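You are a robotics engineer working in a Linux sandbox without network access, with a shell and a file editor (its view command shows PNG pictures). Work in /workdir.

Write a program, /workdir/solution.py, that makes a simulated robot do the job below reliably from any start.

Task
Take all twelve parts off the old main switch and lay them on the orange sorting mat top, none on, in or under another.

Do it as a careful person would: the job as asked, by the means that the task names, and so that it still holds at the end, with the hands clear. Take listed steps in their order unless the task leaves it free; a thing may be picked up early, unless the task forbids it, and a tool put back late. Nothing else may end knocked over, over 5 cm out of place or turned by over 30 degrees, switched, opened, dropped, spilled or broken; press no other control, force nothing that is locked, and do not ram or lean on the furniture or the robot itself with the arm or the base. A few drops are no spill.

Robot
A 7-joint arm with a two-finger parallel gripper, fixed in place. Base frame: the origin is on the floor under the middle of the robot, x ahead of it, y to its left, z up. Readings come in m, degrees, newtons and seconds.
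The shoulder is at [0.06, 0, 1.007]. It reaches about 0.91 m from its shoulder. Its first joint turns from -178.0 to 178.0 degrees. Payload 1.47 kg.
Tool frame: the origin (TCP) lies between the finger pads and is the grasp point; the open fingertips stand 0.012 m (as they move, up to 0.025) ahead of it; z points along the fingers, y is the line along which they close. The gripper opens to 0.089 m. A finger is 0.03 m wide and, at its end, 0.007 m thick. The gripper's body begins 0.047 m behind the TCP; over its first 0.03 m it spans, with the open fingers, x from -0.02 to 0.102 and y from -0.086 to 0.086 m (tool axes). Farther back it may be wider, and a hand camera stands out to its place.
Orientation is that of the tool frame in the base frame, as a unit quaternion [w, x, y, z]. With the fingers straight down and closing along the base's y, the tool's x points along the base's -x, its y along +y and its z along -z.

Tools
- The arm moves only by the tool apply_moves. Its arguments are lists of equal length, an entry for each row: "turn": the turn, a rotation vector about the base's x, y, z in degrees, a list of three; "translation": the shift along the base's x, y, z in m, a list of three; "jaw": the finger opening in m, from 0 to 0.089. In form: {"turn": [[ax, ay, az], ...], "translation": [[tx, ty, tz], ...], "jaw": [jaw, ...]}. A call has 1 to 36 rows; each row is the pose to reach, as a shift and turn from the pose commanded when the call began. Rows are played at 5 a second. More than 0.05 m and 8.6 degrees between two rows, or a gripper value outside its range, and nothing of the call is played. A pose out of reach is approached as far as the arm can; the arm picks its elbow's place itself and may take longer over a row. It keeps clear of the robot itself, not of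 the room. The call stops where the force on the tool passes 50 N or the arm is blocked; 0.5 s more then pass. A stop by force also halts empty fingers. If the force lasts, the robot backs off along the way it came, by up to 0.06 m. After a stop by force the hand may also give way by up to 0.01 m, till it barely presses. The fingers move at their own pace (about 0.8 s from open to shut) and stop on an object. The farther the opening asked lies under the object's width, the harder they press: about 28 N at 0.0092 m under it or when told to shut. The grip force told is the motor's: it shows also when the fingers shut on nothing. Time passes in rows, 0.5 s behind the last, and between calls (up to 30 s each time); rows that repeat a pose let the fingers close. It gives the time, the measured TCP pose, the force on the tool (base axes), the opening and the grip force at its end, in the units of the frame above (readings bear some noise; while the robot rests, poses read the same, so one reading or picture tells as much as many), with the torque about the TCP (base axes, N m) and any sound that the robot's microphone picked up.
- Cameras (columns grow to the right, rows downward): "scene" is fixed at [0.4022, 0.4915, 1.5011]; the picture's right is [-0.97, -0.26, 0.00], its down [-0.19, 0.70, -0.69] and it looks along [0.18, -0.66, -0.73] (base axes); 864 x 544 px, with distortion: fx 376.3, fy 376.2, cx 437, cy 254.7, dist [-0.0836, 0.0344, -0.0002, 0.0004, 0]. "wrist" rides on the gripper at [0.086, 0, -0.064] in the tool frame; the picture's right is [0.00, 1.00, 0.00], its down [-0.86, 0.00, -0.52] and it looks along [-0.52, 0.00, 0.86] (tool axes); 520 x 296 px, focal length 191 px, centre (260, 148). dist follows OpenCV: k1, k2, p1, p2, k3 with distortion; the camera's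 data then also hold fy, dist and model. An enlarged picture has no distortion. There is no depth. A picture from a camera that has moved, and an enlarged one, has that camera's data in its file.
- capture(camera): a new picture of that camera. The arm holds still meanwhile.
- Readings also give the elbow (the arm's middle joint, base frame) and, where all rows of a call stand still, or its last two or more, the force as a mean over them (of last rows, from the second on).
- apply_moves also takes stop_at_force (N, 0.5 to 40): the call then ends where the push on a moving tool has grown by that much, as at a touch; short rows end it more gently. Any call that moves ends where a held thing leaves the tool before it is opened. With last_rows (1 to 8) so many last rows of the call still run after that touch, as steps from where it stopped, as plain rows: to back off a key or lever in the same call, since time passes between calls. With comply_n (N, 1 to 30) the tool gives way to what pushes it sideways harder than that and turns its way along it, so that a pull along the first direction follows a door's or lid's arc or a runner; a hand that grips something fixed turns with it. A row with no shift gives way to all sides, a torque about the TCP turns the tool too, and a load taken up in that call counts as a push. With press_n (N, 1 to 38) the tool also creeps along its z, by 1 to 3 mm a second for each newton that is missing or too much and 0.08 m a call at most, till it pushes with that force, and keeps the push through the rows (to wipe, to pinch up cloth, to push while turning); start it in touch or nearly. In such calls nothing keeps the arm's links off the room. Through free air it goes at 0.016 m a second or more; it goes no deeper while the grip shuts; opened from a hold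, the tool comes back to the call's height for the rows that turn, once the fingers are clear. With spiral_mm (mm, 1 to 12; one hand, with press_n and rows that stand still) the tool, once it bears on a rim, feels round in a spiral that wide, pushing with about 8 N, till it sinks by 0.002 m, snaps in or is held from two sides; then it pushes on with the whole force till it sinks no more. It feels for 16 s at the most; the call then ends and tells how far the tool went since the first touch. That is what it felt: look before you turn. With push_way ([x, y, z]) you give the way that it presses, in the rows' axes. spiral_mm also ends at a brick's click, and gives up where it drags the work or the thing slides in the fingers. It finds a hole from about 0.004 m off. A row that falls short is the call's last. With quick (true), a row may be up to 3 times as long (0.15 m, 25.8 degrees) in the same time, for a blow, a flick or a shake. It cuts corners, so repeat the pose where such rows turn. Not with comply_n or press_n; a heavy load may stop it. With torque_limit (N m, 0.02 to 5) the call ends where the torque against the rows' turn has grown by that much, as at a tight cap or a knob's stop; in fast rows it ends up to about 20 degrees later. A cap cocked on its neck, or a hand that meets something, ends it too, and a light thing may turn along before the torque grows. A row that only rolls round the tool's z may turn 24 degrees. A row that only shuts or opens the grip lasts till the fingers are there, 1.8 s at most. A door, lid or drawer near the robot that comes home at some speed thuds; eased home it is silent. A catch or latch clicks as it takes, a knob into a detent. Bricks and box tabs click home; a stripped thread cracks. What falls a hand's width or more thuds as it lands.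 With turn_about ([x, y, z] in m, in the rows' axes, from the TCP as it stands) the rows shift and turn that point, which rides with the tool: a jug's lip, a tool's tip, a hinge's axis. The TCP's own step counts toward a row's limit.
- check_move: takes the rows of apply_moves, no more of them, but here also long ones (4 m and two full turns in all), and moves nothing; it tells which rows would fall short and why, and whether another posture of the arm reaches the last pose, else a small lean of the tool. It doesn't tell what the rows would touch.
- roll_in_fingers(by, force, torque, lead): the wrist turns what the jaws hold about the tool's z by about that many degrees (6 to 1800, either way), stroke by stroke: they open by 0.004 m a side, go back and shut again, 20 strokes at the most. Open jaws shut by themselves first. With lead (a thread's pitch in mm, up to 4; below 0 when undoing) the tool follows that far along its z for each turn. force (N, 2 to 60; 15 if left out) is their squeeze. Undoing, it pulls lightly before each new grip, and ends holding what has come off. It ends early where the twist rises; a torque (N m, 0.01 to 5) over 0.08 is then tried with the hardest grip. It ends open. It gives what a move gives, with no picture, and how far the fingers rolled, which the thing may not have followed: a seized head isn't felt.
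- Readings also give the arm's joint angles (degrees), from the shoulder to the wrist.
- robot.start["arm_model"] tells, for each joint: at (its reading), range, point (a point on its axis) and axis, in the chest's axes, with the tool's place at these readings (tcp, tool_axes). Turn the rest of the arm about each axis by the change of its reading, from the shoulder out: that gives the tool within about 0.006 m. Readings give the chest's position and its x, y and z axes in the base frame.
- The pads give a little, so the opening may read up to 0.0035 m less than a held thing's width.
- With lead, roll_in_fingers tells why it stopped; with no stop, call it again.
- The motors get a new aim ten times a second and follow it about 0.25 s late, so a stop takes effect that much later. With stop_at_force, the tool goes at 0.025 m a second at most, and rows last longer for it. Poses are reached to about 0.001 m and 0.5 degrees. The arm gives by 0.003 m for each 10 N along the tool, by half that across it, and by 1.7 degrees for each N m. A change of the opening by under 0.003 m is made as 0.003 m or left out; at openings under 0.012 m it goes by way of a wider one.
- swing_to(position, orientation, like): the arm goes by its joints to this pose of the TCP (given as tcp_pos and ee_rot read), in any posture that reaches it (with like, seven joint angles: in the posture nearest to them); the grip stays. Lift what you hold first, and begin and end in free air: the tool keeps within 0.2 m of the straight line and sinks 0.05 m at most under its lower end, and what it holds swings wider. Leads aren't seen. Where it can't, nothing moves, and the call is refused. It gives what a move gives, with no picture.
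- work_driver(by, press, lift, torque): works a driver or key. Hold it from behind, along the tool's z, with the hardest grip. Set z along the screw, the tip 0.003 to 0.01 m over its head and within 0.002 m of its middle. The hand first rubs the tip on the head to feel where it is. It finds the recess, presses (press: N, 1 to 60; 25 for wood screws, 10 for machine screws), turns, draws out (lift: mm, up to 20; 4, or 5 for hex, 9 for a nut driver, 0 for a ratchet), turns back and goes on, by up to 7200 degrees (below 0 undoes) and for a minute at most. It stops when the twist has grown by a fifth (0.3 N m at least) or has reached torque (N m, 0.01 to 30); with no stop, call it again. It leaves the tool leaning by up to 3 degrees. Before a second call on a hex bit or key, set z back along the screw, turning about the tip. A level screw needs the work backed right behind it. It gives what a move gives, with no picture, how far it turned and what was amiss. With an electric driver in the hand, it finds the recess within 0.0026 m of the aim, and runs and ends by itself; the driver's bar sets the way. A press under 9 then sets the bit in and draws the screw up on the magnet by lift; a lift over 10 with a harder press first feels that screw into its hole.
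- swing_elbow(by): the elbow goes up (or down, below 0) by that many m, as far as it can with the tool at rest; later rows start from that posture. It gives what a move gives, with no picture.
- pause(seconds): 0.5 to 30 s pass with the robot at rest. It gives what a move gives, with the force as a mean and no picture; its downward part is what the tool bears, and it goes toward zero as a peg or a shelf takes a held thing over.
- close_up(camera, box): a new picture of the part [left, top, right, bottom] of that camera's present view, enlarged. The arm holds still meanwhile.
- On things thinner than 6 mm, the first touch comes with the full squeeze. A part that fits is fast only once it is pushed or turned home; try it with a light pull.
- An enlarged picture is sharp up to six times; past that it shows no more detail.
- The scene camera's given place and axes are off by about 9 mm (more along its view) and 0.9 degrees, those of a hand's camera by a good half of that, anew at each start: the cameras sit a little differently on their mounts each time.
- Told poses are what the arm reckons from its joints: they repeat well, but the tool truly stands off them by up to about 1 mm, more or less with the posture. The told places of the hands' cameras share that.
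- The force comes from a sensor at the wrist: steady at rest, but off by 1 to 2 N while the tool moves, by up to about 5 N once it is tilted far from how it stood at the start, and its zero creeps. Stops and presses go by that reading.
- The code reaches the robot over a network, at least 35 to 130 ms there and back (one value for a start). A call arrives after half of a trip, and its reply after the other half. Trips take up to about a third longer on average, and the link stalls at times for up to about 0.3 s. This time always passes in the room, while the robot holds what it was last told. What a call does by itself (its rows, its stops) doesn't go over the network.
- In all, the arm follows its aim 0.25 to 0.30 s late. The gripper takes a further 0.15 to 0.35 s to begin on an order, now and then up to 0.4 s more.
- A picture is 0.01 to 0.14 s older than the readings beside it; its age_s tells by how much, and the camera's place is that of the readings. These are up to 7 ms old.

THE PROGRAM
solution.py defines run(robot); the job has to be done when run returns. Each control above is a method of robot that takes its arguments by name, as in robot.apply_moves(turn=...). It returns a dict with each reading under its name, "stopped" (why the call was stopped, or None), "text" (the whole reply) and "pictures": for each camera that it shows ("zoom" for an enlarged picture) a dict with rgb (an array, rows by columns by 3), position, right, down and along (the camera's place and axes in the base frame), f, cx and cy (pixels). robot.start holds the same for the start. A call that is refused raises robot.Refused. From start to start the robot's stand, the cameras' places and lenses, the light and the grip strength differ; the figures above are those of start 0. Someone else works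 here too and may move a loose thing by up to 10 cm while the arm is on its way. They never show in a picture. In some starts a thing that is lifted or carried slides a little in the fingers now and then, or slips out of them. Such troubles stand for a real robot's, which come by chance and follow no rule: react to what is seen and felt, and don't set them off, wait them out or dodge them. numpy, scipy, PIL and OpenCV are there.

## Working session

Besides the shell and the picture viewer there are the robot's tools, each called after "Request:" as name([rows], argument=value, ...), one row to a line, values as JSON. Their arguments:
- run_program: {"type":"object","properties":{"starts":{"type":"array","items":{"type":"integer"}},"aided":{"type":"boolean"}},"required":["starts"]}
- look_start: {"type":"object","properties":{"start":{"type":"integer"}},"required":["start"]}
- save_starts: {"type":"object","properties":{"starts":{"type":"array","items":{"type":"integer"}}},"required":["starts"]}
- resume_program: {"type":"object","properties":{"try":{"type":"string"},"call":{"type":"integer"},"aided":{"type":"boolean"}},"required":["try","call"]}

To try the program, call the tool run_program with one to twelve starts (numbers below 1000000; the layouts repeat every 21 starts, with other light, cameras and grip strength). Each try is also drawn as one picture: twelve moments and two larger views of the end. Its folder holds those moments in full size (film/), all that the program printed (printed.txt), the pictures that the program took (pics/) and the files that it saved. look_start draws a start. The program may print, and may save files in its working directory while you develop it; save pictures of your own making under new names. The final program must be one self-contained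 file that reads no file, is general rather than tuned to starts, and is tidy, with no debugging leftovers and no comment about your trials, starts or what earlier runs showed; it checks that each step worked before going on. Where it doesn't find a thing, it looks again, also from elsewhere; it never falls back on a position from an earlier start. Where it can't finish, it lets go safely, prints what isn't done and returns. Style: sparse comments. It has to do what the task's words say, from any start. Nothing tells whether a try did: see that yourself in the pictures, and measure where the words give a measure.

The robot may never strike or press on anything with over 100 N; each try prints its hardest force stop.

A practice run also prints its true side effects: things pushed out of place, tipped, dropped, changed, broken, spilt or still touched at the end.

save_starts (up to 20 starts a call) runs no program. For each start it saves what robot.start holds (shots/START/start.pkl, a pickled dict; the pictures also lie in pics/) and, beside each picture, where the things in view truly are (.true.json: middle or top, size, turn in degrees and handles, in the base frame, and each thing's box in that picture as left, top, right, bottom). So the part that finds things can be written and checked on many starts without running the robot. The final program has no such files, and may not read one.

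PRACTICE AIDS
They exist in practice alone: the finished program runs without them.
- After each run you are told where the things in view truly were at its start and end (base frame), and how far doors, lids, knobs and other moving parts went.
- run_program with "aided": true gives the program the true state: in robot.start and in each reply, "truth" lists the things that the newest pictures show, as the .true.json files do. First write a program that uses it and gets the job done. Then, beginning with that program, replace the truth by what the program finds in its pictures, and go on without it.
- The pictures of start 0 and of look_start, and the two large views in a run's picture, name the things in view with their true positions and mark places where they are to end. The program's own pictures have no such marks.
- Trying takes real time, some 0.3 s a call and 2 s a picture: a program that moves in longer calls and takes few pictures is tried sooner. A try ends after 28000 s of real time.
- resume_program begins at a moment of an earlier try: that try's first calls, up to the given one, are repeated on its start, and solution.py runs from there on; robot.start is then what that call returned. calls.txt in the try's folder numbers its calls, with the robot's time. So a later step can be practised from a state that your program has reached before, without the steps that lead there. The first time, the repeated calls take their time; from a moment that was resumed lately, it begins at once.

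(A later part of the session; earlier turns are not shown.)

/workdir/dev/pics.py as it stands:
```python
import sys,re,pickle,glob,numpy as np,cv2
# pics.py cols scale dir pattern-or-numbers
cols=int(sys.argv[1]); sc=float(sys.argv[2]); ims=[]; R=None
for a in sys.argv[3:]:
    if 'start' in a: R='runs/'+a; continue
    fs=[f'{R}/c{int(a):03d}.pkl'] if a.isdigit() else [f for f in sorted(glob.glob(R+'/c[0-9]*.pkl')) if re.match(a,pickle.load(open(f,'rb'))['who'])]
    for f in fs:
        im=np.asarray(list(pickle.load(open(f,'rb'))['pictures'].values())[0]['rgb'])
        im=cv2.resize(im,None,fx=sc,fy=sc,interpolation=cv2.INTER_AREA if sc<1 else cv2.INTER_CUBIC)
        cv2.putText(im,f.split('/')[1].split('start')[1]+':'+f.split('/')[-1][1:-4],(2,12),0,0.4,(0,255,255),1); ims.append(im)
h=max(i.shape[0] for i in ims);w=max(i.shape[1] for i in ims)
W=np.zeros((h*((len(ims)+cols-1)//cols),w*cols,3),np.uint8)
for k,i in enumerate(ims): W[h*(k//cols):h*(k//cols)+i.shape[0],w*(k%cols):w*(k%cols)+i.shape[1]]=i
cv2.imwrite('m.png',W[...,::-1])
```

```bash
cd /workdir && ls runs | tail -12 && cat runs/019_start39/log.txt | cut -c1-220 | head -80; ls runs/019_start39
```

```text
017_start8
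018_start7
018_start8
018_start9
019_start30
019_start32
019_start34
019_start35
019_start36
019_start37
019_start38
019_start39
#1 find_switch<work apply  t1 [0.4474, -0.1214, 1.1204] F [0.1, 0.0, -0.1] w 0.0887 0.0 J [-105, -41, 58, 103, 34, 99, 131]  
#2 swing<find_switch<work swing  t5 [0.5604, -0.0001, 1.1502] F [0.3, 0.1, 0.0] w 0.0887 0.0 J [-1, -11, 1, 105, 0, 66, 0]  
#4 swing<find_switch<work swing  t8 [0.5005, -0.2484, 1.1503] F [-0.1, 0.2, 0.1] w 0.0887 0.1 J [-6, -8, -26, 101, 7, 70, -33]  
#6 swing<straighten<measure_switch<find_swi swing  t12 [0.6429, -0.0303, 1.1025] F [0.0, 0.0, -0.2] w 0.0887 0.0 J [-8, 14, 6, 80, -1, 76, 1]  
#7 travel<measure_switch<find_switch<work apply  t15 [0.6438, -0.0292, 1.1488] F [0.2, -0.1, -0.1] w 0.0887 0.1 J [-7, 16, 6, 69, -2, 85, 1]  
#8 travel<measure_switch<find_switch<work apply  t16 [0.636, -0.0329, 1.1486] F [0.0, 0.0, -0.1] w 0.0887 0.1 J [-9, 4, 6, 89, 1, 67, -4]  
#11 travel<find_switch<work apply  t19 [0.5, -0.2494, 1.1495] F [-0.1, 0.3, -0.1] w 0.0887 0.0 J [-22, -8, -11, 101, 10, 70, -36]  
#12 swing<find_switch<work swing  t21 [0.5, 0.2506, 1.1502] F [-0.1, 0.3, -0.2] w 0.0887 0.0 J [-2, -9, 33, 101, -6, 70, 33]  
#14 swing<straighten<measure_switch<find_swi swing  t24 [0.6694, -0.005, 1.0302] F [0.3, -0.2, 0.0] w 0.0887 0.1 J [-1, 18, 0, 86, 0, 66, 0]  
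#15 travel<measure_switch<find_switch<work apply  t25 [0.6693, -0.0042, 1.0763] F [0.0, 0.0, -0.1] w 0.0887 0.1 J [-1, 18, 0, 78, 0, 73, 0]  
#16 travel<measure_switch<find_switch<work apply  t27 [0.6645, -0.0036, 1.0759] F [0.2, 0.1, 0.2] w 0.0887 0.0 J [-1, 9, 0, 95, 0, 56, 0]  
#19 travel<find_switch<work apply  t28 [0.6648, -0.0037, 1.1498] F [0.2, 0.0, 0.0] w 0.0887 0.0 J [-1, 10, 0, 81, 0, 69, 0]  
#20 travel<find_switch<work apply  t31 [0.4997, 0.2499, 1.15] F [0.0, -0.1, -0.1] w 0.0887 0.1 J [15, -8, 18, 101, -9, 70, 35]  
#21 swing<find_switch<work swing  t33 [0.6404, -0.0012, 1.1495] F [0.1, 0.4, -0.2] w 0.0887 0.1 J [-13, 6, 14, 87, -2, 68, 1]  
#23 swing<straighten<measure_switch<find_swi swing  t35 [0.661, 0.0029, 1.0293] F [0.0, 0.2, 0.1] w 0.0887 0.0 J [1, 16, 0, 89, 0, 65, 0]  
#24 travel<measure_switch<find_switch<work apply  t36 [0.6609, 0.0031, 1.0768] F [0.1, 0.1, -0.1] w 0.0887 0.1 J [1, 16, 0, 81, 0, 72, 0]  
#25 travel<measure_switch<find_switch<work apply  t38 [0.6553, 0.0031, 1.0764] F [0.0, 0.4, -0.1] w 0.0887 0.0 J [0, 7, 0, 97, 0, 56, 0]  
#28 travel<find_switch<work apply  t40 [0.6557, 0.0031, 1.1504] F [0.0, 0.1, 0.0] w 0.0887 0.0 J [0, 8, 0, 83, 0, 68, 0]  
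#29 travel<find_switch<work apply  t41 [0.6399, -0.0003, 1.1503] F [0.3, 0.2, -0.2] w 0.0887 0.1 J [0, 5, 0, 87, 0, 68, 0]  
#30 swing<find_switch<work swing  t42 [0.42, 0.0003, 1.1501] F [0.1, 0.1, 0.4] w 0.0887 0.1 J [0, -38, 0, 126, 0, 71, 0]  
Stopped: the switch was not found
Not done: no part was taken off.
c003.pkl
c005.pkl
c009.pkl
c010.pkl
c013.pkl
c017.pkl
c018.pkl
c022.pkl
c026.pkl
c027.pkl
c031.pkl
calls.txt
film
film.png
log.txt
pics
printed.txt
solution.py
```

```bash
cd /workdir && wc -l dev/p*.py && cat dev/p1_head.py dev/p2_vision.py
```

```text
   94 dev/p1_head.py
  220 dev/p2_vision.py
  112 dev/p3_arm.py
  143 dev/p4_model.py
  161 dev/p5_search.py
  154 dev/p6_plan.py
  362 dev/p7_job.py
   11 dev/ph.py
   14 dev/pics.py
 1271 total
"""Strips the old main switch and lays its twelve parts out on the sorting mat."""
import itertools

import cv2
import numpy as np
from scipy import ndimage
from scipy.optimize import least_squares
from scipy.spatial import cKDTree
from scipy.spatial.transform import Rotation

UP = np.array([0.0, 0.0, 1.0])
SHOULDER = np.array([0.06, 0.0, 1.007])

# The hand, in the tool frame.
CAMERA = np.array([0.086, 0.0, -0.064])
CAMERA_AXES = np.array([[0.0, 1.0, 0.0], [-0.856, 0.0, -0.517], [-0.517, 0.0, 0.856]]).T
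FINGER_END = 0.0255
OPEN = 0.089
EMPTY = 0.0015
RELEASE = 0.014

# The switch, in a frame on the bench under its middle: x along the bridges, y along the strap.
RIVET_Z = 0.0457
RIVETS = np.array([[x, y, RIVET_Z] for x in (-0.027, 0.027) for y in (-0.03, 0.0, 0.03)])
THREAD = 0.006
PITCH = 0.001

MAT_SIZE = np.array([0.27, 0.32])
MAT_Z = 0.004
RIM_Z = 0.009
DRIVER_Z = 0.215


class Trouble(Exception):
    """A step did not work."""


class Slip(Trouble):
    """A part left the fingers."""


# ---------------------------------------------------------------- geometry

def unit(v):
    return np.asarray(v, float) / np.linalg.norm(v)


def norm(v):
    return float(np.linalg.norm(v))


def rot(v):
    return Rotation.from_rotvec(np.asarray(v, float), degrees=True).as_matrix()


def rotvec(R):
    return Rotation.from_matrix(R).as_rotvec(degrees=True)


def wrap(angle, period=360.0):
    return (angle + period / 2) % period - period / 2


def heading(v):
    return float(np.degrees(np.arctan2(v[1], v[0])))


def level(yaw):
    return rot([0, 0, yaw])[:, 0]


def hand(yaw, lean=0.0):
    """Fingers down with the camera towards yaw; lean tips the fingers that way too."""
    return rot([0, 0, yaw]) @ rot([0, -lean, 0]) @ np.diag([1.0, -1.0, -1.0])


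def tipped(yaw, lean):
    """The turn that swings a downward axis towards yaw."""
    return rot(lean * level(yaw - 90))


class Frame:
    """A level frame."""

    def __init__(self, origin, yaw=0.0):
        self.origin, self.yaw, self.R = np.array(origin, float), float(yaw), rot([0, 0, yaw])

    def world(self, p):
        return self.origin + np.asarray(p, float) @ self.R.T

    def local(self, p):
        return (np.asarray(p, float) - self.origin) @ self.R


# ---------------------------------------------------------------- pictures

class View:
    """A wrist picture; mount is the camera's shift and turn on its bracket."""

    def __init__(self, picture, mount):
        U, _, V = np.linalg.svd(np.stack([picture[k] for k in ("right", "down", "along")], 1))
        self.picture = picture
        self.position = picture["position"] + U @ V @ mount[:3]
        self.axes = U @ V @ rot(mount[3:])
        self.f = picture["f"]
        self.centre = np.array([picture["cx"], picture["cy"]]) - 0.5
        self.rgb = np.asarray(picture["rgb"])

    def project(self, p):
        d = (np.asarray(p, float) - self.position) @ self.axes
        return self.centre + self.f * d[..., :2] / np.maximum(d[..., 2:], 1e-3)

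    def covers(self, uv):
        """Which pixels lie in the picture and clear of the open fingers."""
        rows, columns = self.rgb.shape[:2]
        u, v = uv[..., 0], uv[..., 1]
        return (u >= 0) & (u <= columns - 1) & (v >= 0) & (v <= min(rows - 1, self.centre[1] + 0.18 * self.f))

    def ray(self, uv):
        return unit(self.axes @ np.append((np.asarray(uv, float) - self.centre) / self.f, 1.0))

    def at_height(self, uv, z):
        d = self.ray(uv)
        return self.position + d * (z - self.position[2]) / d[2]


class Plan:
    """A view redrawn on the plane of a level frame: columns along its x, rows along its y."""

    def __init__(self, view, frame, half, step):
        self.view, self.frame, self.step = view, frame, step
        self.mid = np.round(np.asarray(half) / step).astype(int)
        x, y = np.meshgrid(*[np.arange(-m, m + 1) * step for m in self.mid])
        self.points = frame.world(np.stack([x, y, 0 * x], -1))
        uv = view.project(self.points).astype(np.float32)
        self.seen = ((uv >= 0) & (uv <= np.array(view.rgb.shape[1::-1]) - 1)).all(-1)
        self.rgb = cv2.remap(view.rgb.astype(np.float32), uv, None, cv2.INTER_LINEAR,
                             borderMode=cv2.BORDER_REPLICATE)

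    def world(self, cell):
        xy = (np.asarray(cell, float) - self.mid) * self.step
        return self.frame.world(np.concatenate([xy, 0 * xy[..., :1]], -1))

    def cell(self, p):
        return self.frame.local(p)[..., :2] / self.step + self.mid


def blur(image, sigma):
    return cv2.GaussianBlur(np.asarray(image, np.float32), (0, 0), sigma)


def tints(rgb, sigma=0.8):
    """Redness, yellowness and lightness, as logarithms."""
    r, g, b = np.moveaxis(np.log(blur(rgb, sigma) + 8), -1, 0)
    return r - g, g - b, g


def disc(radius):
    size = 2 * int(round(radius)) + 1
    return cv2.getStructuringElement(cv2.MORPH_ELLIPSE, (size, size))


def morph(mask, operation, radius):
    return cv2.morphologyEx(mask.astype(np.uint8), operation, disc(radius)) > 0


def distance_to(mask):
    return cv2.distanceTransform((~mask).astype(np.uint8), cv2.DIST_L2, 5).clip(0, 1e4)


def outlines(mask, least):
    found = cv2.findContours(mask.astype(np.uint8), cv2.RETR_EXTERNAL, cv2.CHAIN_APPROX_NONE)[0]
    return sorted((c for c in found if cv2.contourArea(c) >= least), key=cv2.contourArea, reverse=True)


def middle(outline):
    m = cv2.moments(cv2.convexHull(outline))
    return np.array([m["m10"], m["m01"]]) / m["m00"]


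def sample(image, uv):
    uv = np.asarray(uv, float)
    return ndimage.map_coordinates(image, [uv[..., 1], uv[..., 0]], order=1, mode="nearest")


def peaks(score, spacing, least, most):
    rows, columns = np.nonzero((score == ndimage.maximum_filter(score, spacing)) & (score > least))
    order = np.argsort(-score[rows, columns])[:most]
    return np.stack([columns[order], rows[order]], 1)


def crossing(sightings):
    """The point nearest to the rays of (view, pixel) pairs."""
    A, b = np.zeros((3, 3)), np.zeros(3)
    for view, uv in sightings:
        d = view.ray(uv)
        across = np.eye(3) - np.outer(d, d)
        A, b = A + across, b + across @ view.position
    return np.linalg.lstsq(A, b, rcond=None)[0]


def spot_switch(view):
    """Rough frames of whatever looks like three copper bars under a grey strap."""
    depth, step, pad = 0.45, 0.002, 50
    plan = Plan(view, Frame(view.position - depth * UP), (0.5, 0.6), step)
    red = np.pad(np.where(plan.seen, tints(plan.rgb, 1.0)[0], 0), pad)
    rows, columns = plan.seen.shape
    copper = [(x, y, 0) for x in (-0.019, 0.019) for y in (-0.03, 0, 0.03)]
    grey = [(x, y, 0) for x in (-0.019, 0.019) for y in (-0.05, -0.015, 0.015, 0.05)]
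    grey += [(x, y, 0) for x in (-0.048, 0, 0.048) for y in (-0.03, 0, 0.03)]
    trials = list(itertools.product(np.geomspace(0.7, 1.4, 9), np.arange(-90, 90, 10)))
    best, which = np.zeros((rows, columns), np.float32), np.zeros((rows, columns), int)
    for k, (scale, yaw) in enumerate(trials):
        shifts = np.round(np.array(copper + grey) @ rot([0, 0, yaw]).T * scale / step).astype(int) + pad
        layers = np.array([red[v:v + rows, u:u + columns] for u, v, _ in shifts])
        score = (layers[:6].min(0) + layers[:6].mean(0)) / 2 - layers[6:].mean(0) - layers[6:].std(0)
        which[score > best] = k
        best = np.maximum(best, score)
    frames = []
    for u, v in peaks(best, 41, 0.06, 3):
        scale, yaw = trials[which[v, u]]
        point = view.position + (plan.world((u, v)) - view.position) / scale
        frames.append(Frame(point - RIVET_Z * UP, yaw))
    return frames


def find_rivets(view, guess):
    """Pixels of the bridges' silver rivets, by their number in RIVETS."""
    step = 0.0003
    plan = Plan(view, Frame(guess.world([0, 0, RIVET_Z]), guess.yaw), (0.07, 0.07), step)
    red, yellow, _ = tints(plan.rgb, 1.0)
    pale = -(red + yellow)
    y, x = np.mgrid[-15:16, -15:16] * step
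    radius, angle = np.hypot(x, y), np.degrees(np.arctan2(y, x))
    sides = []
    for direction in range(0, 360, 60):
        sector = abs(wrap(angle - direction)) <= 35
        inner, outer = sector & (radius < 0.002), sector & (radius > 0.003) & (radius < 0.0042)
        sides.append(cv2.filter2D(pale, -1, (inner / inner.sum() - outer / outer.sum()).astype(np.float32)))
    cells = peaks(np.where(plan.seen, np.min(sides, 0), 0), 25, 0.12, 14)
    if len(cells) < 5:
        return {}
    spots, model = cells @ [1, 1j], RIVETS[:, :2] @ [1, 1j] / step
    best, least = None, np.inf
    for (a, b), (i, j) in itertools.product(((0, 5), (2, 3)), itertools.permutations(range(len(spots)), 2)):
        gain = (spots[j] - spots[i]) / (model[b] - model[a])
        if 0.7 < abs(gain) < 1.4 and abs(np.angle(gain, deg=True)) < 30:
            gaps = abs((spots[i] + gain * (model - model[a]))[:, None] - spots)
            cost = np.minimum(gaps.min(1), 6).sum()
            if cost < least:
                best, least = gaps, cost
    if best is None or (best.min(1) < 6).sum() < 5:
        return {}
    return {k: view.project(plan.world(round_spot(pale, cells[best[k].argmin()], 0.0025 / step)))
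            for k in range(len(RIVETS)) if best[k].min() < 6}


def round_spot(image, centre, radius):
    """The exact centre of a bright disc, from its rim."""
    angles = np.linspace(0, 2 * np.pi, 32, endpoint=False)
    spokes = np.stack([np.cos(angles), np.sin(angles)], 1)
    radii = np.linspace(0.45, 1.6, 47) * radius
    basis = np.c_[spokes, np.ones(len(spokes))]
    for _ in range(3):
        drop = -np.gradient(sample(image, centre + spokes[:, None] * radii[:, None]), axis=1)
        weight = np.maximum(drop, 0) ** 3 + 1e-15
        rim = weight @ radii / weight.sum(1)
        fit = least_squares(lambda q: basis @ q - rim, [0, 0, radius], loss="soft_l1", f_scale=0.03 * radius)
        centre = centre + fit.x[:2]
    return centre


def fit_switch(sightings, guess):
    """The switch's frame and the camera's mount from rivets seen in several pictures."""
    def errors(q):
        rivets = Frame(q[6:9], q[9]).world(RIVETS)
        misses = [q[:3] / 0.008, q[3:6] / 0.6]
        for picture, found in sightings:
            view = View(picture, q[:6])
            misses += [(view.project(rivets[k]) - uv) / 0.6 for k, uv in found.items()]
        return np.concatenate(misses)

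    scale = [0.001] * 3 + [0.2] * 3 + [0.001] * 3 + [1]
    fit = least_squares(errors, np.r_[np.zeros(6), guess.origin, guess.yaw], x_scale=scale, loss="soft_l1",
                        f_scale=2)
    return Frame(fit.x[6:9], fit.x[9]), fit.x[:6], 0.6 * float(np.sqrt(np.mean(fit.fun[6:] ** 2)))


def find_mat(view, z):
    """The mat's frame, and whether all of it was seen; None where there is no mat."""
    step = 0.002
    plan = Plan(view, Frame([*view.position[:2], z]), (0.6, 0.75), step)
    red = np.where(plan.seen, tints(plan.rgb, 1.0)[0], 0)
    found = []
    for threshold in np.arange(0.3, 0.9, 0.04):
        for outline in outlines(morph(red > threshold, cv2.MORPH_OPEN, 4), 0.25 * MAT_SIZE.prod() / step ** 2):
            centre, size, yaw = cv2.minAreaRect(outline)
            fill = cv2.contourArea(outline) / np.prod(size)
            excess = np.sort(size) * step - MAT_SIZE - 0.01
            if fill > 0.7 and excess.max() < 0.03:
                frame = Frame(plan.world(centre), wrap(yaw + 90 * (size[0] > size[1]), 180))
                found.append((abs(excess).sum() + 0.1 * (1 - fill), frame, abs(excess).max() < 0.012))
    return min(found, key=lambda f: f[0])[1:] if found else None


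def find_handles(view, z):
    """Where a screwdriver's yellow cap stands up to that height."""
    step = 0.001
    plan = Plan(view, Frame([*view.position[:2], z]), (0.3, 0.45), step)
    red, yellow, _ = tints(plan.rgb, 1.0)
    caps = outlines(morph(plan.seen & (yellow - 1.5 * red > 0.27), cv2.MORPH_OPEN, 0.009 / step), 400)
    return [plan.world(middle(cap)) for cap in caps if cv2.contourArea(cap) < 2500]
```

```bash
cd /workdir && cat dev/p7_job.py
```

```text
# ---------------------------------------------------------------- the job

# Camera stations as (hand's yaw, lean, distance, sideways offset).
SWITCH_STATIONS = [(0, 20, 0.38, (-0.02, 0, 0)), (60, 10, 0.32, (-0.05, 0.09, 0)), (-90, 12, 0.25, (-0.13, 0, 0)),
                   (0, -5, 0.22, (0, 0, 0)), (0, 18, 0.2, (0, -0.12, 0))]
MAT_STATIONS = [(0, 14, 0.36, (-0.02, -0.14, 0)), (0, 16, 0.42, (0, 0, 0))]
LOOKOUTS = [(0.56, 0.0), (0.5, -0.25), (0.5, 0.25), (0.64, 0.0), (0.42, 0.0)]


class Job:
    def __init__(self, robot):
        self.robot, self.arm = robot, Arm(robot)
        self.random = np.random.default_rng(0)
        self.parts, self.stations = [], []
        self.switch = self.mat = self.fixture = self.inside = self.clutter = self.grey = None

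    # ---- getting to know the bench

    def travel(self, goal, jaw=None):
        """Up, across and down."""
        arm = self.arm
        height = max(arm.p[2], goal[0][2], self.switch.origin[2] + 0.125)
        corners = [(np.r_[p[:2], height], R) for p, R in ((arm.p, arm.R), goal)]
        for _ in range(2):
            if arm.p[2] < height - 0.01:
                arm.move(within_reach(*corners[0], corners[0][0]))
            if arm.move(within_reach(*corners[1], corners[1][0]), goal, jaw=jaw):
                return
        raise Trouble("the arm could not get there: " + str(arm.reply["stopped"]))

    def rise(self, height):
        arm, p = self.arm, np.r_[self.arm.p[:2], self.switch.origin[2] + height]
        if arm.p[2] < p[2] - 0.03:
            arm.move(within_reach(p, arm.R, p))

    def straighten(self):
        """Goes over the switch in one and the same posture, from which the arm repeats its poses best."""
        p = self.switch.origin * [0.9, 0.9, 1] + 0.29 * UP
        self.rise(0.29)
        self.arm.swing(p, hand(heading(p - SHOULDER), 10))

    def find_switch(self):
        """Finds and measures the switch; gives two views of the bench around it."""
        arm = self.arm
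        arm.shift(max(1.12 - arm.p[2], 0) * UP)
        for x, y in LOOKOUTS:
            arm.swing(np.array([x, y, 1.15]), hand(0, 20))
            survey = arm.look()
            for self.switch in spot_switch(survey):
                if 0.35 < norm(self.switch.origin - SHOULDER) < 0.87:
                    if self.measure_switch():
                        self.travel((np.array([x, y + 0.12, 1.15]), hand(0, 20)))
                        return View(survey.picture, arm.mount), arm.look()
                    self.travel((np.array([x, y, 1.15]), hand(0, 20)))
        raise Trouble("the switch was not found")

    def measure_switch(self):
        """Looks at the rivets from all stations, which also shows how the camera sits."""
        arm, sightings, self.stations = self.arm, [], []
        self.straighten()
        for yaw, lean, distance, offset in SWITCH_STATIONS:
            top = self.switch.world([0, 0, RIVET_Z])
            pose = aimed(top + offset, hand(yaw, lean), distance)
            self.travel(pose)
            view = self.add_station(pose, top - 0.015 * UP, (0.17, 0.42))
            rivets = find_rivets(view, self.switch)
            if rivets:
                sightings.append((view.picture, rivets))
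                self.switch, arm.mount, error = fit_switch(sightings, self.switch)
            elif not sightings:
                return False
        return len(sightings) >= 3 and error < 1.5

    def add_station(self, pose, target, sizes):
        views = [self.arm.look(target, size) for size in sizes]
        self.stations.append((pose, target, [(size, view.picture) for size, view in zip(sizes, views)]))
        return views[0]

    def find_mat(self, survey):
        z = self.switch.origin[2] + MAT_Z
        found = find_mat(survey, z)
        for x, y in LOOKOUTS:
            if found:
                self.travel(aimed(found[0].origin, hand(0, 16), 0.42))
                found = find_mat(self.arm.look(), z)
                if found and found[1]:
                    break
            else:
                self.travel((np.array([x, y, 1.15]), hand(0, 20)))
                found = find_mat(self.arm.look(), z)
        else:
            raise Trouble("the sorting mat was not found")
        self.mat = found[0]
        for yaw, lean, distance, offset in MAT_STATIONS:
            pose = aimed(self.mat.origin + offset, hand(yaw, lean), distance)
            self.travel(pose)
            self.add_station(pose, self.mat.origin, (0.32,))

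    def map_bench(self, surveys):
        bench = self.switch.origin[2]
        self.fixture = Relief((self.switch.origin + self.mat.origin) / 2 - [0.3, 0.5, 0], np.full((1000, 650), bench))
        cells = self.fixture.surface()
        beyond = (abs(self.mat.local(cells)[..., :2]) - MAT_SIZE / 2).max(-1)
        self.fixture.values[beyond < 0.005] = bench + RIM_Z
        self.fixture.values[beyond < 0] = bench + MAT_Z
        self.inside = Relief(self.fixture.corner, -beyond)
        local = self.switch.local(cells)[..., :2]
        for x, y, *half, height in FIXTURE:
            self.fixture.values[(abs(local - [x, y]) < half).all(-1)] = bench + height
        for handle, again in itertools.product(*[find_handles(view, bench + DRIVER_Z - 0.01) for view in surveys]):
            if norm(handle - again) < 0.02:
                self.fixture.values[np.linalg.norm((cells - again)[..., :2], axis=-1) < 0.028] = bench + DRIVER_Z
        self.parts = [Part(shape, self.switch.world(seat), self.switch.R) for shape, seat in SEATS]
        self.clutter = np.zeros(beyond.shape, bool)
        top = View(self.stations[0][2][0][1], self.arm.mount)
        plate = top.project(self.switch.world(lattice([-0.051, 0.051], np.linspace(-0.06, 0.06, 40), [0.006])))
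        self.grey = np.float32([np.median(sample(tint, plate)) for tint in tints(top.rgb)])

    # ---- keeping track of the parts

    def others(self, part):
        return [other for other in self.parts if other is not part and other.state != LOST]

    def compare(self, stations):
        comparisons = []
        for pose, target, pictures in stations:
            self.travel(pose, jaw=OPEN)
            ground = np.r_[target[:2], self.switch.origin[2]]
            comparisons += [Comparison(self.arm.look(target, size), View(before, self.arm.mount), ground, self.grey)
                            for size, before in pictures]
        return comparisons

    def search(self, part, comparisons):
        known = self.others(part)
        relief = self.fixture.bearing(known)
        vacated = [other.skin(other.seat) for other in self.parts if other.state != SEATED]
        return Search(part.shape, relief, [(c.view, relief.shade(c.view.position),
                                            *c.evidence(part.shape.metal, vacated, known)) for c in comparisons])

    def note(self, part, p, R, fit):
        part.p, part.R, part.left_seat = p, R, True
        apart = all(part.gap(other) > 0.003 for other in self.others(part))
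        part.state = LAID if fit > SURE and apart and self.inside.at(part.skin()).min() > 0.002 else LOOSE

    def check_mat(self, comparisons, closely):
        """Looks whether everything laid down still lies there, and notes what takes up room."""
        for part in self.parts:
            if part.state == LAID:
                search = self.search(part, comparisons)
                if closely or search.fit(part.p, part.R) < SURE:
                    p, R, fit = search.polish(part.p, part.R)
                    part.state = LOST
                    if fit > SURE:
                        self.note(part, p, R, fit)
        top = comparisons[-1]
        changed = morph(top.change > 0.2, cv2.MORPH_OPEN, 1).astype(np.float32)
        self.clutter = sample(changed, top.view.project(self.fixture.surface())) > 0.5

    def confirm(self, part):
        comparisons = self.compare(self.stations[-1:])
        p, R, fit = self.search(part, comparisons).around(part.p, [(part.p, part.R)])
        if fit > SURE:
            self.note(part, p, R, fit)
        self.check_mat(comparisons, closely=False)

    def best_find(self, part, comparisons):
        """The likeliest pose, its fit, and whether the part is rather still in its seat."""
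        search = self.search(part, comparisons)
        hints = [other.seat for other in self.parts if other.shape is part.shape] + [(part.p, part.R)]
        finds = [search.around(place, [hint for hint in hints if norm((hint[0] - place)[:2]) < part.shape.radius])
                 for place in search.likely_places()]
        p, R, fit = max(finds, key=lambda find: find[2], default=(part.p, part.R, 0.0))
        in_its_hole = part.shape is SCREW and norm((p - part.seat[0])[:2]) < 0.005
        seated = not part.left_seat and (fit <= SURE or in_its_hole or search.fit(*part.seat) > 0.9 * fit)
        return p, R, fit, seated

    def look_around(self):
        """Looks from all stations for the parts that are neither seated nor laid down, the clearest first."""
        self.straighten()
        comparisons = self.compare(self.stations)
        self.check_mat(comparisons[-len(MAT_STATIONS):], closely=True)
        missing = [part for part in self.parts if part.state in (LOST, LOOSE)]
        for part in missing:
            part.state = LOST
        while missing:
            part, p, R, fit, seated = max(((part, *self.best_find(part, comparisons)) for part in missing),
                                          key=lambda find: find[3] + 0.05 * (norm(find[1] - find[0].p) < 0.005))
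            missing.remove(part)
            if seated:
                (part.p, part.R), part.state = part.seat, SEATED
            elif fit > (SURE if self.next_part() else DOUBTFUL):
                self.note(part, p, R, fit)

    # ---- handling

    def feel_down(self, goal, force):
        """Goes to the pose till something is touched; tells how far short it stopped."""
        arm = self.arm
        for _ in range(3):
            start = arm.p
            if arm.move(goal, step=0.003, stop_at_force=force):
                return 0.0
            if arm.reply["contact_force"][2] > 0.7 * force or norm(arm.p - start) < 0.001 \
                    or norm(arm.p - goal[0]) < 0.007:
                break
        return norm(arm.p - goal[0])

    def close_on(self, part, least):
        arm, opening = self.arm, self.arm.jaw
        arm.move(jaw=0.0)
        if arm.width < max(EMPTY, least):
            part.state, part.left_seat = LOST, part.left_seat or not arm.holding
            arm.move(jaw=opening)
            raise Trouble(f"the grip missed the {part.shape.name}")

    def unscrew(self, part):
        """Rolls the screw out by its head, with the fingertips just over the strap."""
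        arm, foot = self.arm, part.seat[0] + 0.006 * UP
        p, R = within_reach(foot + FINGER_END * UP, hand(self.switch.yaw + 30 * (part.failures % 2)), foot)
        self.travel((p + 0.015 * UP, R), jaw=0.02)
        if self.feel_down((p - 0.005 * UP, R), 3) > 0.008:
            raise Trouble("the fingers did not get round the screw's head")
        p = np.r_[p[:2], arm.p[2] + 0.0006]
        for _ in range(8):
            arm.move((p, arm.R), jaw=0.02, step=0.002)
            self.close_on(part, 0.007)
            arm.move(jaw=0.02)
            reply = arm.restart(self.robot.roll_in_fingers(by=-900, force=25, lead=-1000 * PITCH))
            if reply["grasp_force"] > 5 and 0.007 < arm.width < 0.0125:
                arm.jaw = 0.0
                part.p = part.seat[0] + (THREAD + arm.p[2] - p[2] - 0.001) * UP
                return
            arm.move(jaw=0.02)
        raise Trouble("the screw did not come out")

    def approach(self, part, p, R, opening):
        """Brings the fingers over the part; gives the way back from the pose."""
        back = unit(UP - R[:, 1] * R[2, 1])
        start = p + back * (part.top() + 0.012 - (p + fingers(opening) @ R.T)[:, 2].min())
        self.travel(within_reach(start, R, start), jaw=opening)
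        return back

    def grip(self, part, p, R, width, opening):
        back = self.approach(part, p, R, opening)
        short = self.feel_down((p, R), 4)
        if short > 0.006:
            part.state = LOST
            raise Trouble(f"the fingers did not get round the {part.shape.name}")
        if short:
            self.arm.shift(0.0008 * back)
        self.close_on(part, width - 0.012 if part.state == SEATED else 0)

    def drag(self, part, p, R, stroke):
        self.approach(part, p, R, 0.0)
        self.feel_down((p - 0.003 * UP, R), 2.5)
        part.state = LOST
        self.arm.shift(stroke, step=0.002, press_n=3, push_way=[0, 0, -1], stop_at_force=12)

    def carry(self, part, rest, load, relief, clearance):
        arm, R = self.arm, self.arm.R
        part.state = LOST
        for extra in (0, 0.015, 0.03):
            path = low_path([(arm.p, arm.R)] + arm.rows([rest], 0.015, 7.0), load, arm.width, relief, clearance + extra)
            lifted = arm.move(path[0], step=0.005, stop_at_force=25) and arm.holding
            if lifted and arm.move(*path[1:]) and arm.holding:
                part.p, part.R = rest[0] + rest[1] @ load.mean(0), rest[1] @ R.T @ part.R
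                return self.set_down(rest[0][2] - 0.004)
            arm.move()
            if not (lifted and arm.holding):
                break
        if arm.holding:
            raise Trouble(f"the {part.shape.name} is stuck")
        raise Slip(f"the {part.shape.name} slipped from the fingers")

    def set_down(self, lowest):
        arm = self.arm
        self.feel_down((np.r_[arm.p[:2], lowest], arm.R), 2.5)
        arm.move(jaw=min(arm.width + RELEASE, OPEN))

    def let_go(self):
        """Sets down whatever is held where the hand is."""
        if self.arm.holding:
            self.set_down(self.switch.origin[2] + FINGER_END)

    def stand_clear(self):
        if self.switch:
            self.let_go()
            self.rise(0.25)

    def room(self, part):
        taken = self.fixture.bearing(self.others(part)).values > self.fixture.values
        return Relief(self.fixture.corner,
                      np.minimum(distance_to(taken | self.clutter) * Relief.STEP, self.inside.values))

    def transfer(self, part):
        arm, relief, room = self.arm, self.fixture.bearing(self.others(part)), self.room(part)
        source = self.switch.origin - 0.3 * unit(self.switch.origin * [1, 1, 0])
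        if part.shape is SCREW and part.state == SEATED:
            self.straighten()
            self.unscrew(part)
            width = arm.width
            rest, load = plan_rest(part, arm.p, arm.R, width + RELEASE, self.mat, room, source)
        else:
            grip = plan_grip(part, relief, self.switch.yaw, self.random)
            if grip is None or part.failures >= part.drag_at:
                return self.make_room(part, relief)
            p, R, width, _ = grip
            rest, load = plan_rest(part, p, R, width + RELEASE, self.mat, room, source)
            self.straighten()
            self.grip(part, *grip)
        self.carry(part, rest, load, relief, 0.009 if abs(arm.width - width) < 0.003 else 0.022)
        self.confirm(part)

    def make_room(self, part, relief):
        """A hemmed-in part first waits for its neighbours to go; then it is drawn into the open."""
        part.failures = max(part.failures + 1, PATIENCE)
        part.drag_at = part.failures + 2
        if part.state == LOOSE and part.failures > PATIENCE:
            drag = plan_drag(part, relief, self.switch.yaw, self.random)
            self.straighten()
            self.drag(part, *drag)

    def next_part(self):
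        """Strays first, then the switch from the top down; what keeps failing has to wait."""
        turns = []
        for part in self.parts:
            if part.state in (SEATED, LOOSE) and part.failures < 4 * PATIENCE:
                above = [other.state for other in self.others(part) if other.lies_on(part)]
                if part.state == LOOSE or SEATED not in above:
                    turns.append((part.failures / PATIENCE + 0.9 * (part.state == SEATED) + 2 * bool(above), part))
        return min(turns, key=lambda turn: turn[0])[1] if turns else None

    def work(self):
        surveys = self.find_switch()
        self.find_mat(surveys[0])
        self.map_bench(surveys)
        for _ in range(70):
            part, last_reply = self.next_part(), self.arm.reply
            if part is None:
                break
            try:
                self.transfer(part)
            except (Trouble, self.robot.Refused) as trouble:
                print(trouble)
                part.failures += 0.5 if isinstance(trouble, Slip) else 1
                self.let_go()
            if all(other.state == LAID for other in self.parts):
                self.check_mat(self.compare(self.stations[-len(MAT_STATIONS):]), closely=True)
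            if self.arm.reply is not last_reply and any(other.state in (LOST, LOOSE) for other in self.parts):
                self.look_around()


def run(robot):
    job = Job(robot)
    try:
        job.work()
    except (Trouble, robot.Refused) as trouble:
        print("Stopped:", trouble)
    job.stand_clear()
    undone = [f"{part.shape.name} {part.state}" for part in job.parts if part.state != LAID]
    print("Not done: " + ", ".join(undone) if undone else
          "All twelve parts lie on the mat." if job.parts else "Not done: no part was taken off.")
```

```bash
cd /workdir && python3 dev/pics.py 3 1 019_start39 3 5 9 13 17 22 26 31; cat dev/lib.py; cat dev/p3_arm.py
```

```text
import pickle,glob,time,os
for f in sorted(glob.glob('/workdir/dev/p[0-9]_*.py')): exec(compile(open(f).read(),f,'exec'))
def raw(R,n): return pickle.load(open(f'{R}/{n}.pkl','rb'))
def load(R,n): return list(raw(R,n)['pictures'].values())[0]
def truth(R,n): return {t['name']:t for t in raw(R,n)['truth']}
def sheet(ims,cols,out='/workdir/m.png',sc=1):
    ims=[np.clip(i if i.ndim==3 else np.dstack([i]*3),0,255).astype(np.uint8) for i in ims]
    if sc!=1: ims=[cv2.resize(i,None,fx=sc,fy=sc,interpolation=cv2.INTER_AREA if sc<1 else cv2.INTER_CUBIC) for i in ims]
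    h=max(i.shape[0] for i in ims);w=max(i.shape[1] for i in ims)
    W=np.zeros((h*((len(ims)+cols-1)//cols),w*cols,3),np.uint8)
    for k,i in enumerate(ims): W[h*(k//cols):h*(k//cols)+i.shape[0],w*(k%cols):w*(k%cols)+i.shape[1]]=i
    cv2.imwrite(out,W[...,::-1])
np.set_printoptions(precision=4,suppress=True,linewidth=200)
class FR: start=pickle.load(open('/workdir/shots/3/start.pkl','rb'))
def rebuild(f):
    R=os.path.dirname(f); b=raw(R,'base'); st=pickle.load(open(f,'rb'))
    j=Job(FR); j.switch=Frame(*b['switch']); j.mat=Frame(*b['mat']); j.arm.mount=b['mount']; j.stations=b['stations']; j.map_bench([View(b['survey'],b['mount']),View(b.get('again',b['survey']),b['mount'])])
    for p,s in zip(j.parts,st['parts']): p.p,p.R,p.state,p.failures=s
    fs=[g for g in sorted(glob.glob(R+'/c[0-9]*.pkl'),key=lambda g:int(os.path.basename(g)[1:-4])) if int(os.path.basename(g)[1:-4])>st['n']]
    j.truth=[]
    def look(*a):
        o=pickle.load(open(fs.pop(0),'rb')); j.truth+=[t for t in o.get('truth',[]) if t not in j.truth]; return View(o['pictures']['zoom'],j.arm.mount)
    cmp,nt=j.compare,j.note
    def compare(s): j.cs=cmp(s); return j.cs
    def note(part,p,R,fit): nt(part,p,R,fit); part.fit=fit
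    j.compare,j.note,j.straighten=compare,note,lambda:None
    j.arm.look=look; j.travel=lambda *a,**k:None
    return j,st
def outline_on(im,view,part,col,sc,off):
    m=np.zeros(im.shape[:2],np.uint8)
    for *size,z in part.shape.pieces:
        pts=part.shape.skin[(abs(part.shape.skin-z*UP)<=np.array(size)/2+1e-6).all(1)]
        cv2.fillConvexPoly(m,cv2.convexHull(((view.project(part.p+pts@part.R.T)-off+0.5)*sc).astype(np.int32)),1)
    cv2.drawContours(im,cv2.findContours(m,cv2.RETR_EXTERNAL,cv2.CHAIN_APPROX_NONE)[0],-1,col,1)
def crop(view,img,centre,half,px,part=None):
    uv=view.project(centre); h=half*view.f/((centre-view.position)@view.axes[:,2]); sc=px/(2*h); off=uv-h
    im=cv2.warpAffine(np.clip(img,0,255).astype(np.uint8),np.array([[sc,0,(0.5-off[0])*sc],[0,sc,(0.5-off[1])*sc]]),(px,px))
    if part: outline_on(im,view,part,(0,255,0),sc,off)
    return im
def heat(e): return np.dstack([255*np.maximum(e,0),0*e+30,255*np.maximum(-e,0)])
# ---------------------------------------------------------------- the arm

def spare_reach(p, R):
    """How far the arm is from being stretched out at this pose of the tool."""
    wrist = np.asarray(p, float) - 0.2467 * R[:, 2] - SHOULDER
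    along = wrist @ R[:, 2]
    across = np.sqrt(np.maximum((wrist ** 2).sum(-1) - along ** 2, 0))
    return 0.6489 - np.hypot(along, across - 0.076)


def within_reach(p, R, pivot, most=40):
    """The pose, tipped outwards about the pivot as far as it takes to reach it."""
    for lean in np.arange(0, most, 0.5):
        turn = tipped(heading(pivot - SHOULDER), lean)
        pose = pivot + turn @ (p - pivot), turn @ R
        if spare_reach(*pose) > 0.004:
            break
    return pose


def aimed(target, R, distance):
    """The pose from which the wrist camera sees the target clear of the fingers."""
    sight = rot([0, -20, 0])[:, 2]
    return within_reach(target - R @ (CAMERA + distance * sight), R, np.asarray(target, float))


class Arm:
    """Moves in the base frame; p and R are the commanded pose, which each call starts from."""

    def __init__(self, robot):
        self.robot, self.jaw, self.mount = robot, OPEN, np.zeros(6)
        self.restart(robot.start)

    def measured(self):
        w, x, y, z = self.reply["ee_rot"]
        return np.array(self.reply["tcp_pos"], float), Rotation.from_quat([x, y, z, w]).as_matrix()

    def restart(self, reply):
        self.reply, self.readings = reply, 1
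        self.p, self.R = self.measured()
        return reply

    @property
    def width(self):
        return self.reply["gripper_width"]

    @property
    def holding(self):
        return self.jaw == 0 and self.width > EMPTY

    def rows(self, poses, step, turn=8.0):
        p, R, roll = self.p, self.R, self.reply["joint angles"][6]
        rows = []
        for goal, facing in poses:
            axis = np.cross(R[:, 2], facing[:, 2])
            swing = axis / max(norm(axis), 1e-9) * np.degrees(np.arctan2(norm(axis), R[:, 2] @ facing[:, 2]))
            roll += heading(goal - SHOULDER) - heading(p - SHOULDER)
            twist = rotvec((rot(swing) @ R).T @ facing)[2]
            if abs(twist) > 20:
                twist = wrap(roll + twist) - roll
            count = int(np.ceil(max(norm(goal - p) / step, np.hypot(norm(swing), twist) / turn, 1e-6)))
            rows += [(p + f * (goal - p), rot(f * swing) @ R @ rot([0, 0, f * twist]))
                     for f in np.arange(1, count + 1) / count]
            p, R, roll = np.asarray(goal, float), facing, roll + twist
        return rows

    def move(self, *poses, jaw=None, step=0.04, **limits):
        """Goes through the poses; tells whether it got to the last one unhindered."""
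        self.jaw = self.jaw if jaw is None else jaw
        rows = self.rows(poses or [(self.p, self.R)], step)
        rows += rows[-1:]
        for first in range(0, len(rows), 36):
            part = rows[first:first + 36]
            self.reply = self.robot.apply_moves(turn=[rotvec(R @ self.R.T).tolist() for _, R in part],
                                                translation=[(p - self.p).tolist() for p, _ in part],
                                                jaw=[float(self.jaw)] * len(part), **limits)
            (p, R), (self.p, self.R) = self.measured(), part[-1]
            shift, turn = p - self.p, rotvec(R @ self.R.T)
            if self.reply["stopped"] or norm(shift) > 0.005 or norm(turn) > 3:
                self.restart(self.reply)
                return False
            if norm(self.reply["contact_force"]) < 2:
                self.readings = min(self.readings + 1, 8)
                self.p, self.R = self.p + shift / self.readings, rot(turn / self.readings) @ self.R
        return True

    def shift(self, by, **options):
        return self.move((self.p + by, self.R), **options)

    def swing(self, p, R):
        """Goes to a pose in free air with the elbow up."""
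        x, y, z, w = Rotation.from_matrix(R).as_quat().tolist()
        try:
            self.restart(self.robot.swing_to(position=list(map(float, p)), orientation=[w, x, y, z],
                                             like=[heading(p - SHOULDER), 20, 0, 80, 0, 70, 0]))
        except self.robot.Refused:
            self.move((p, R))

    def look(self, target=None, size=0.0):
        """A wrist picture, enlarged to the given size around the target."""
        if target is None:
            return View(self.robot.capture(camera="wrist")["pictures"]["wrist"], self.mount)
        lens = self.robot.start["pictures"]["wrist"]
        frame = np.array(np.shape(lens["rgb"])[1::-1], float)
        p, R = self.measured()
        d = (R.T @ (target - p) - CAMERA) @ CAMERA_AXES
        half = frame / 2 * np.clip(size * lens["f"] / d[2] / frame[1], 1 / 6, 1)
        centre = np.clip([lens["cx"], lens["cy"]] + lens["f"] * d[:2] / d[2], half, frame - half)
        box = np.round(np.r_[centre - half, centre + half]).astype(int).tolist()
        return View(self.robot.close_up(camera="wrist", box=box)["pictures"]["zoom"], self.mount)
```

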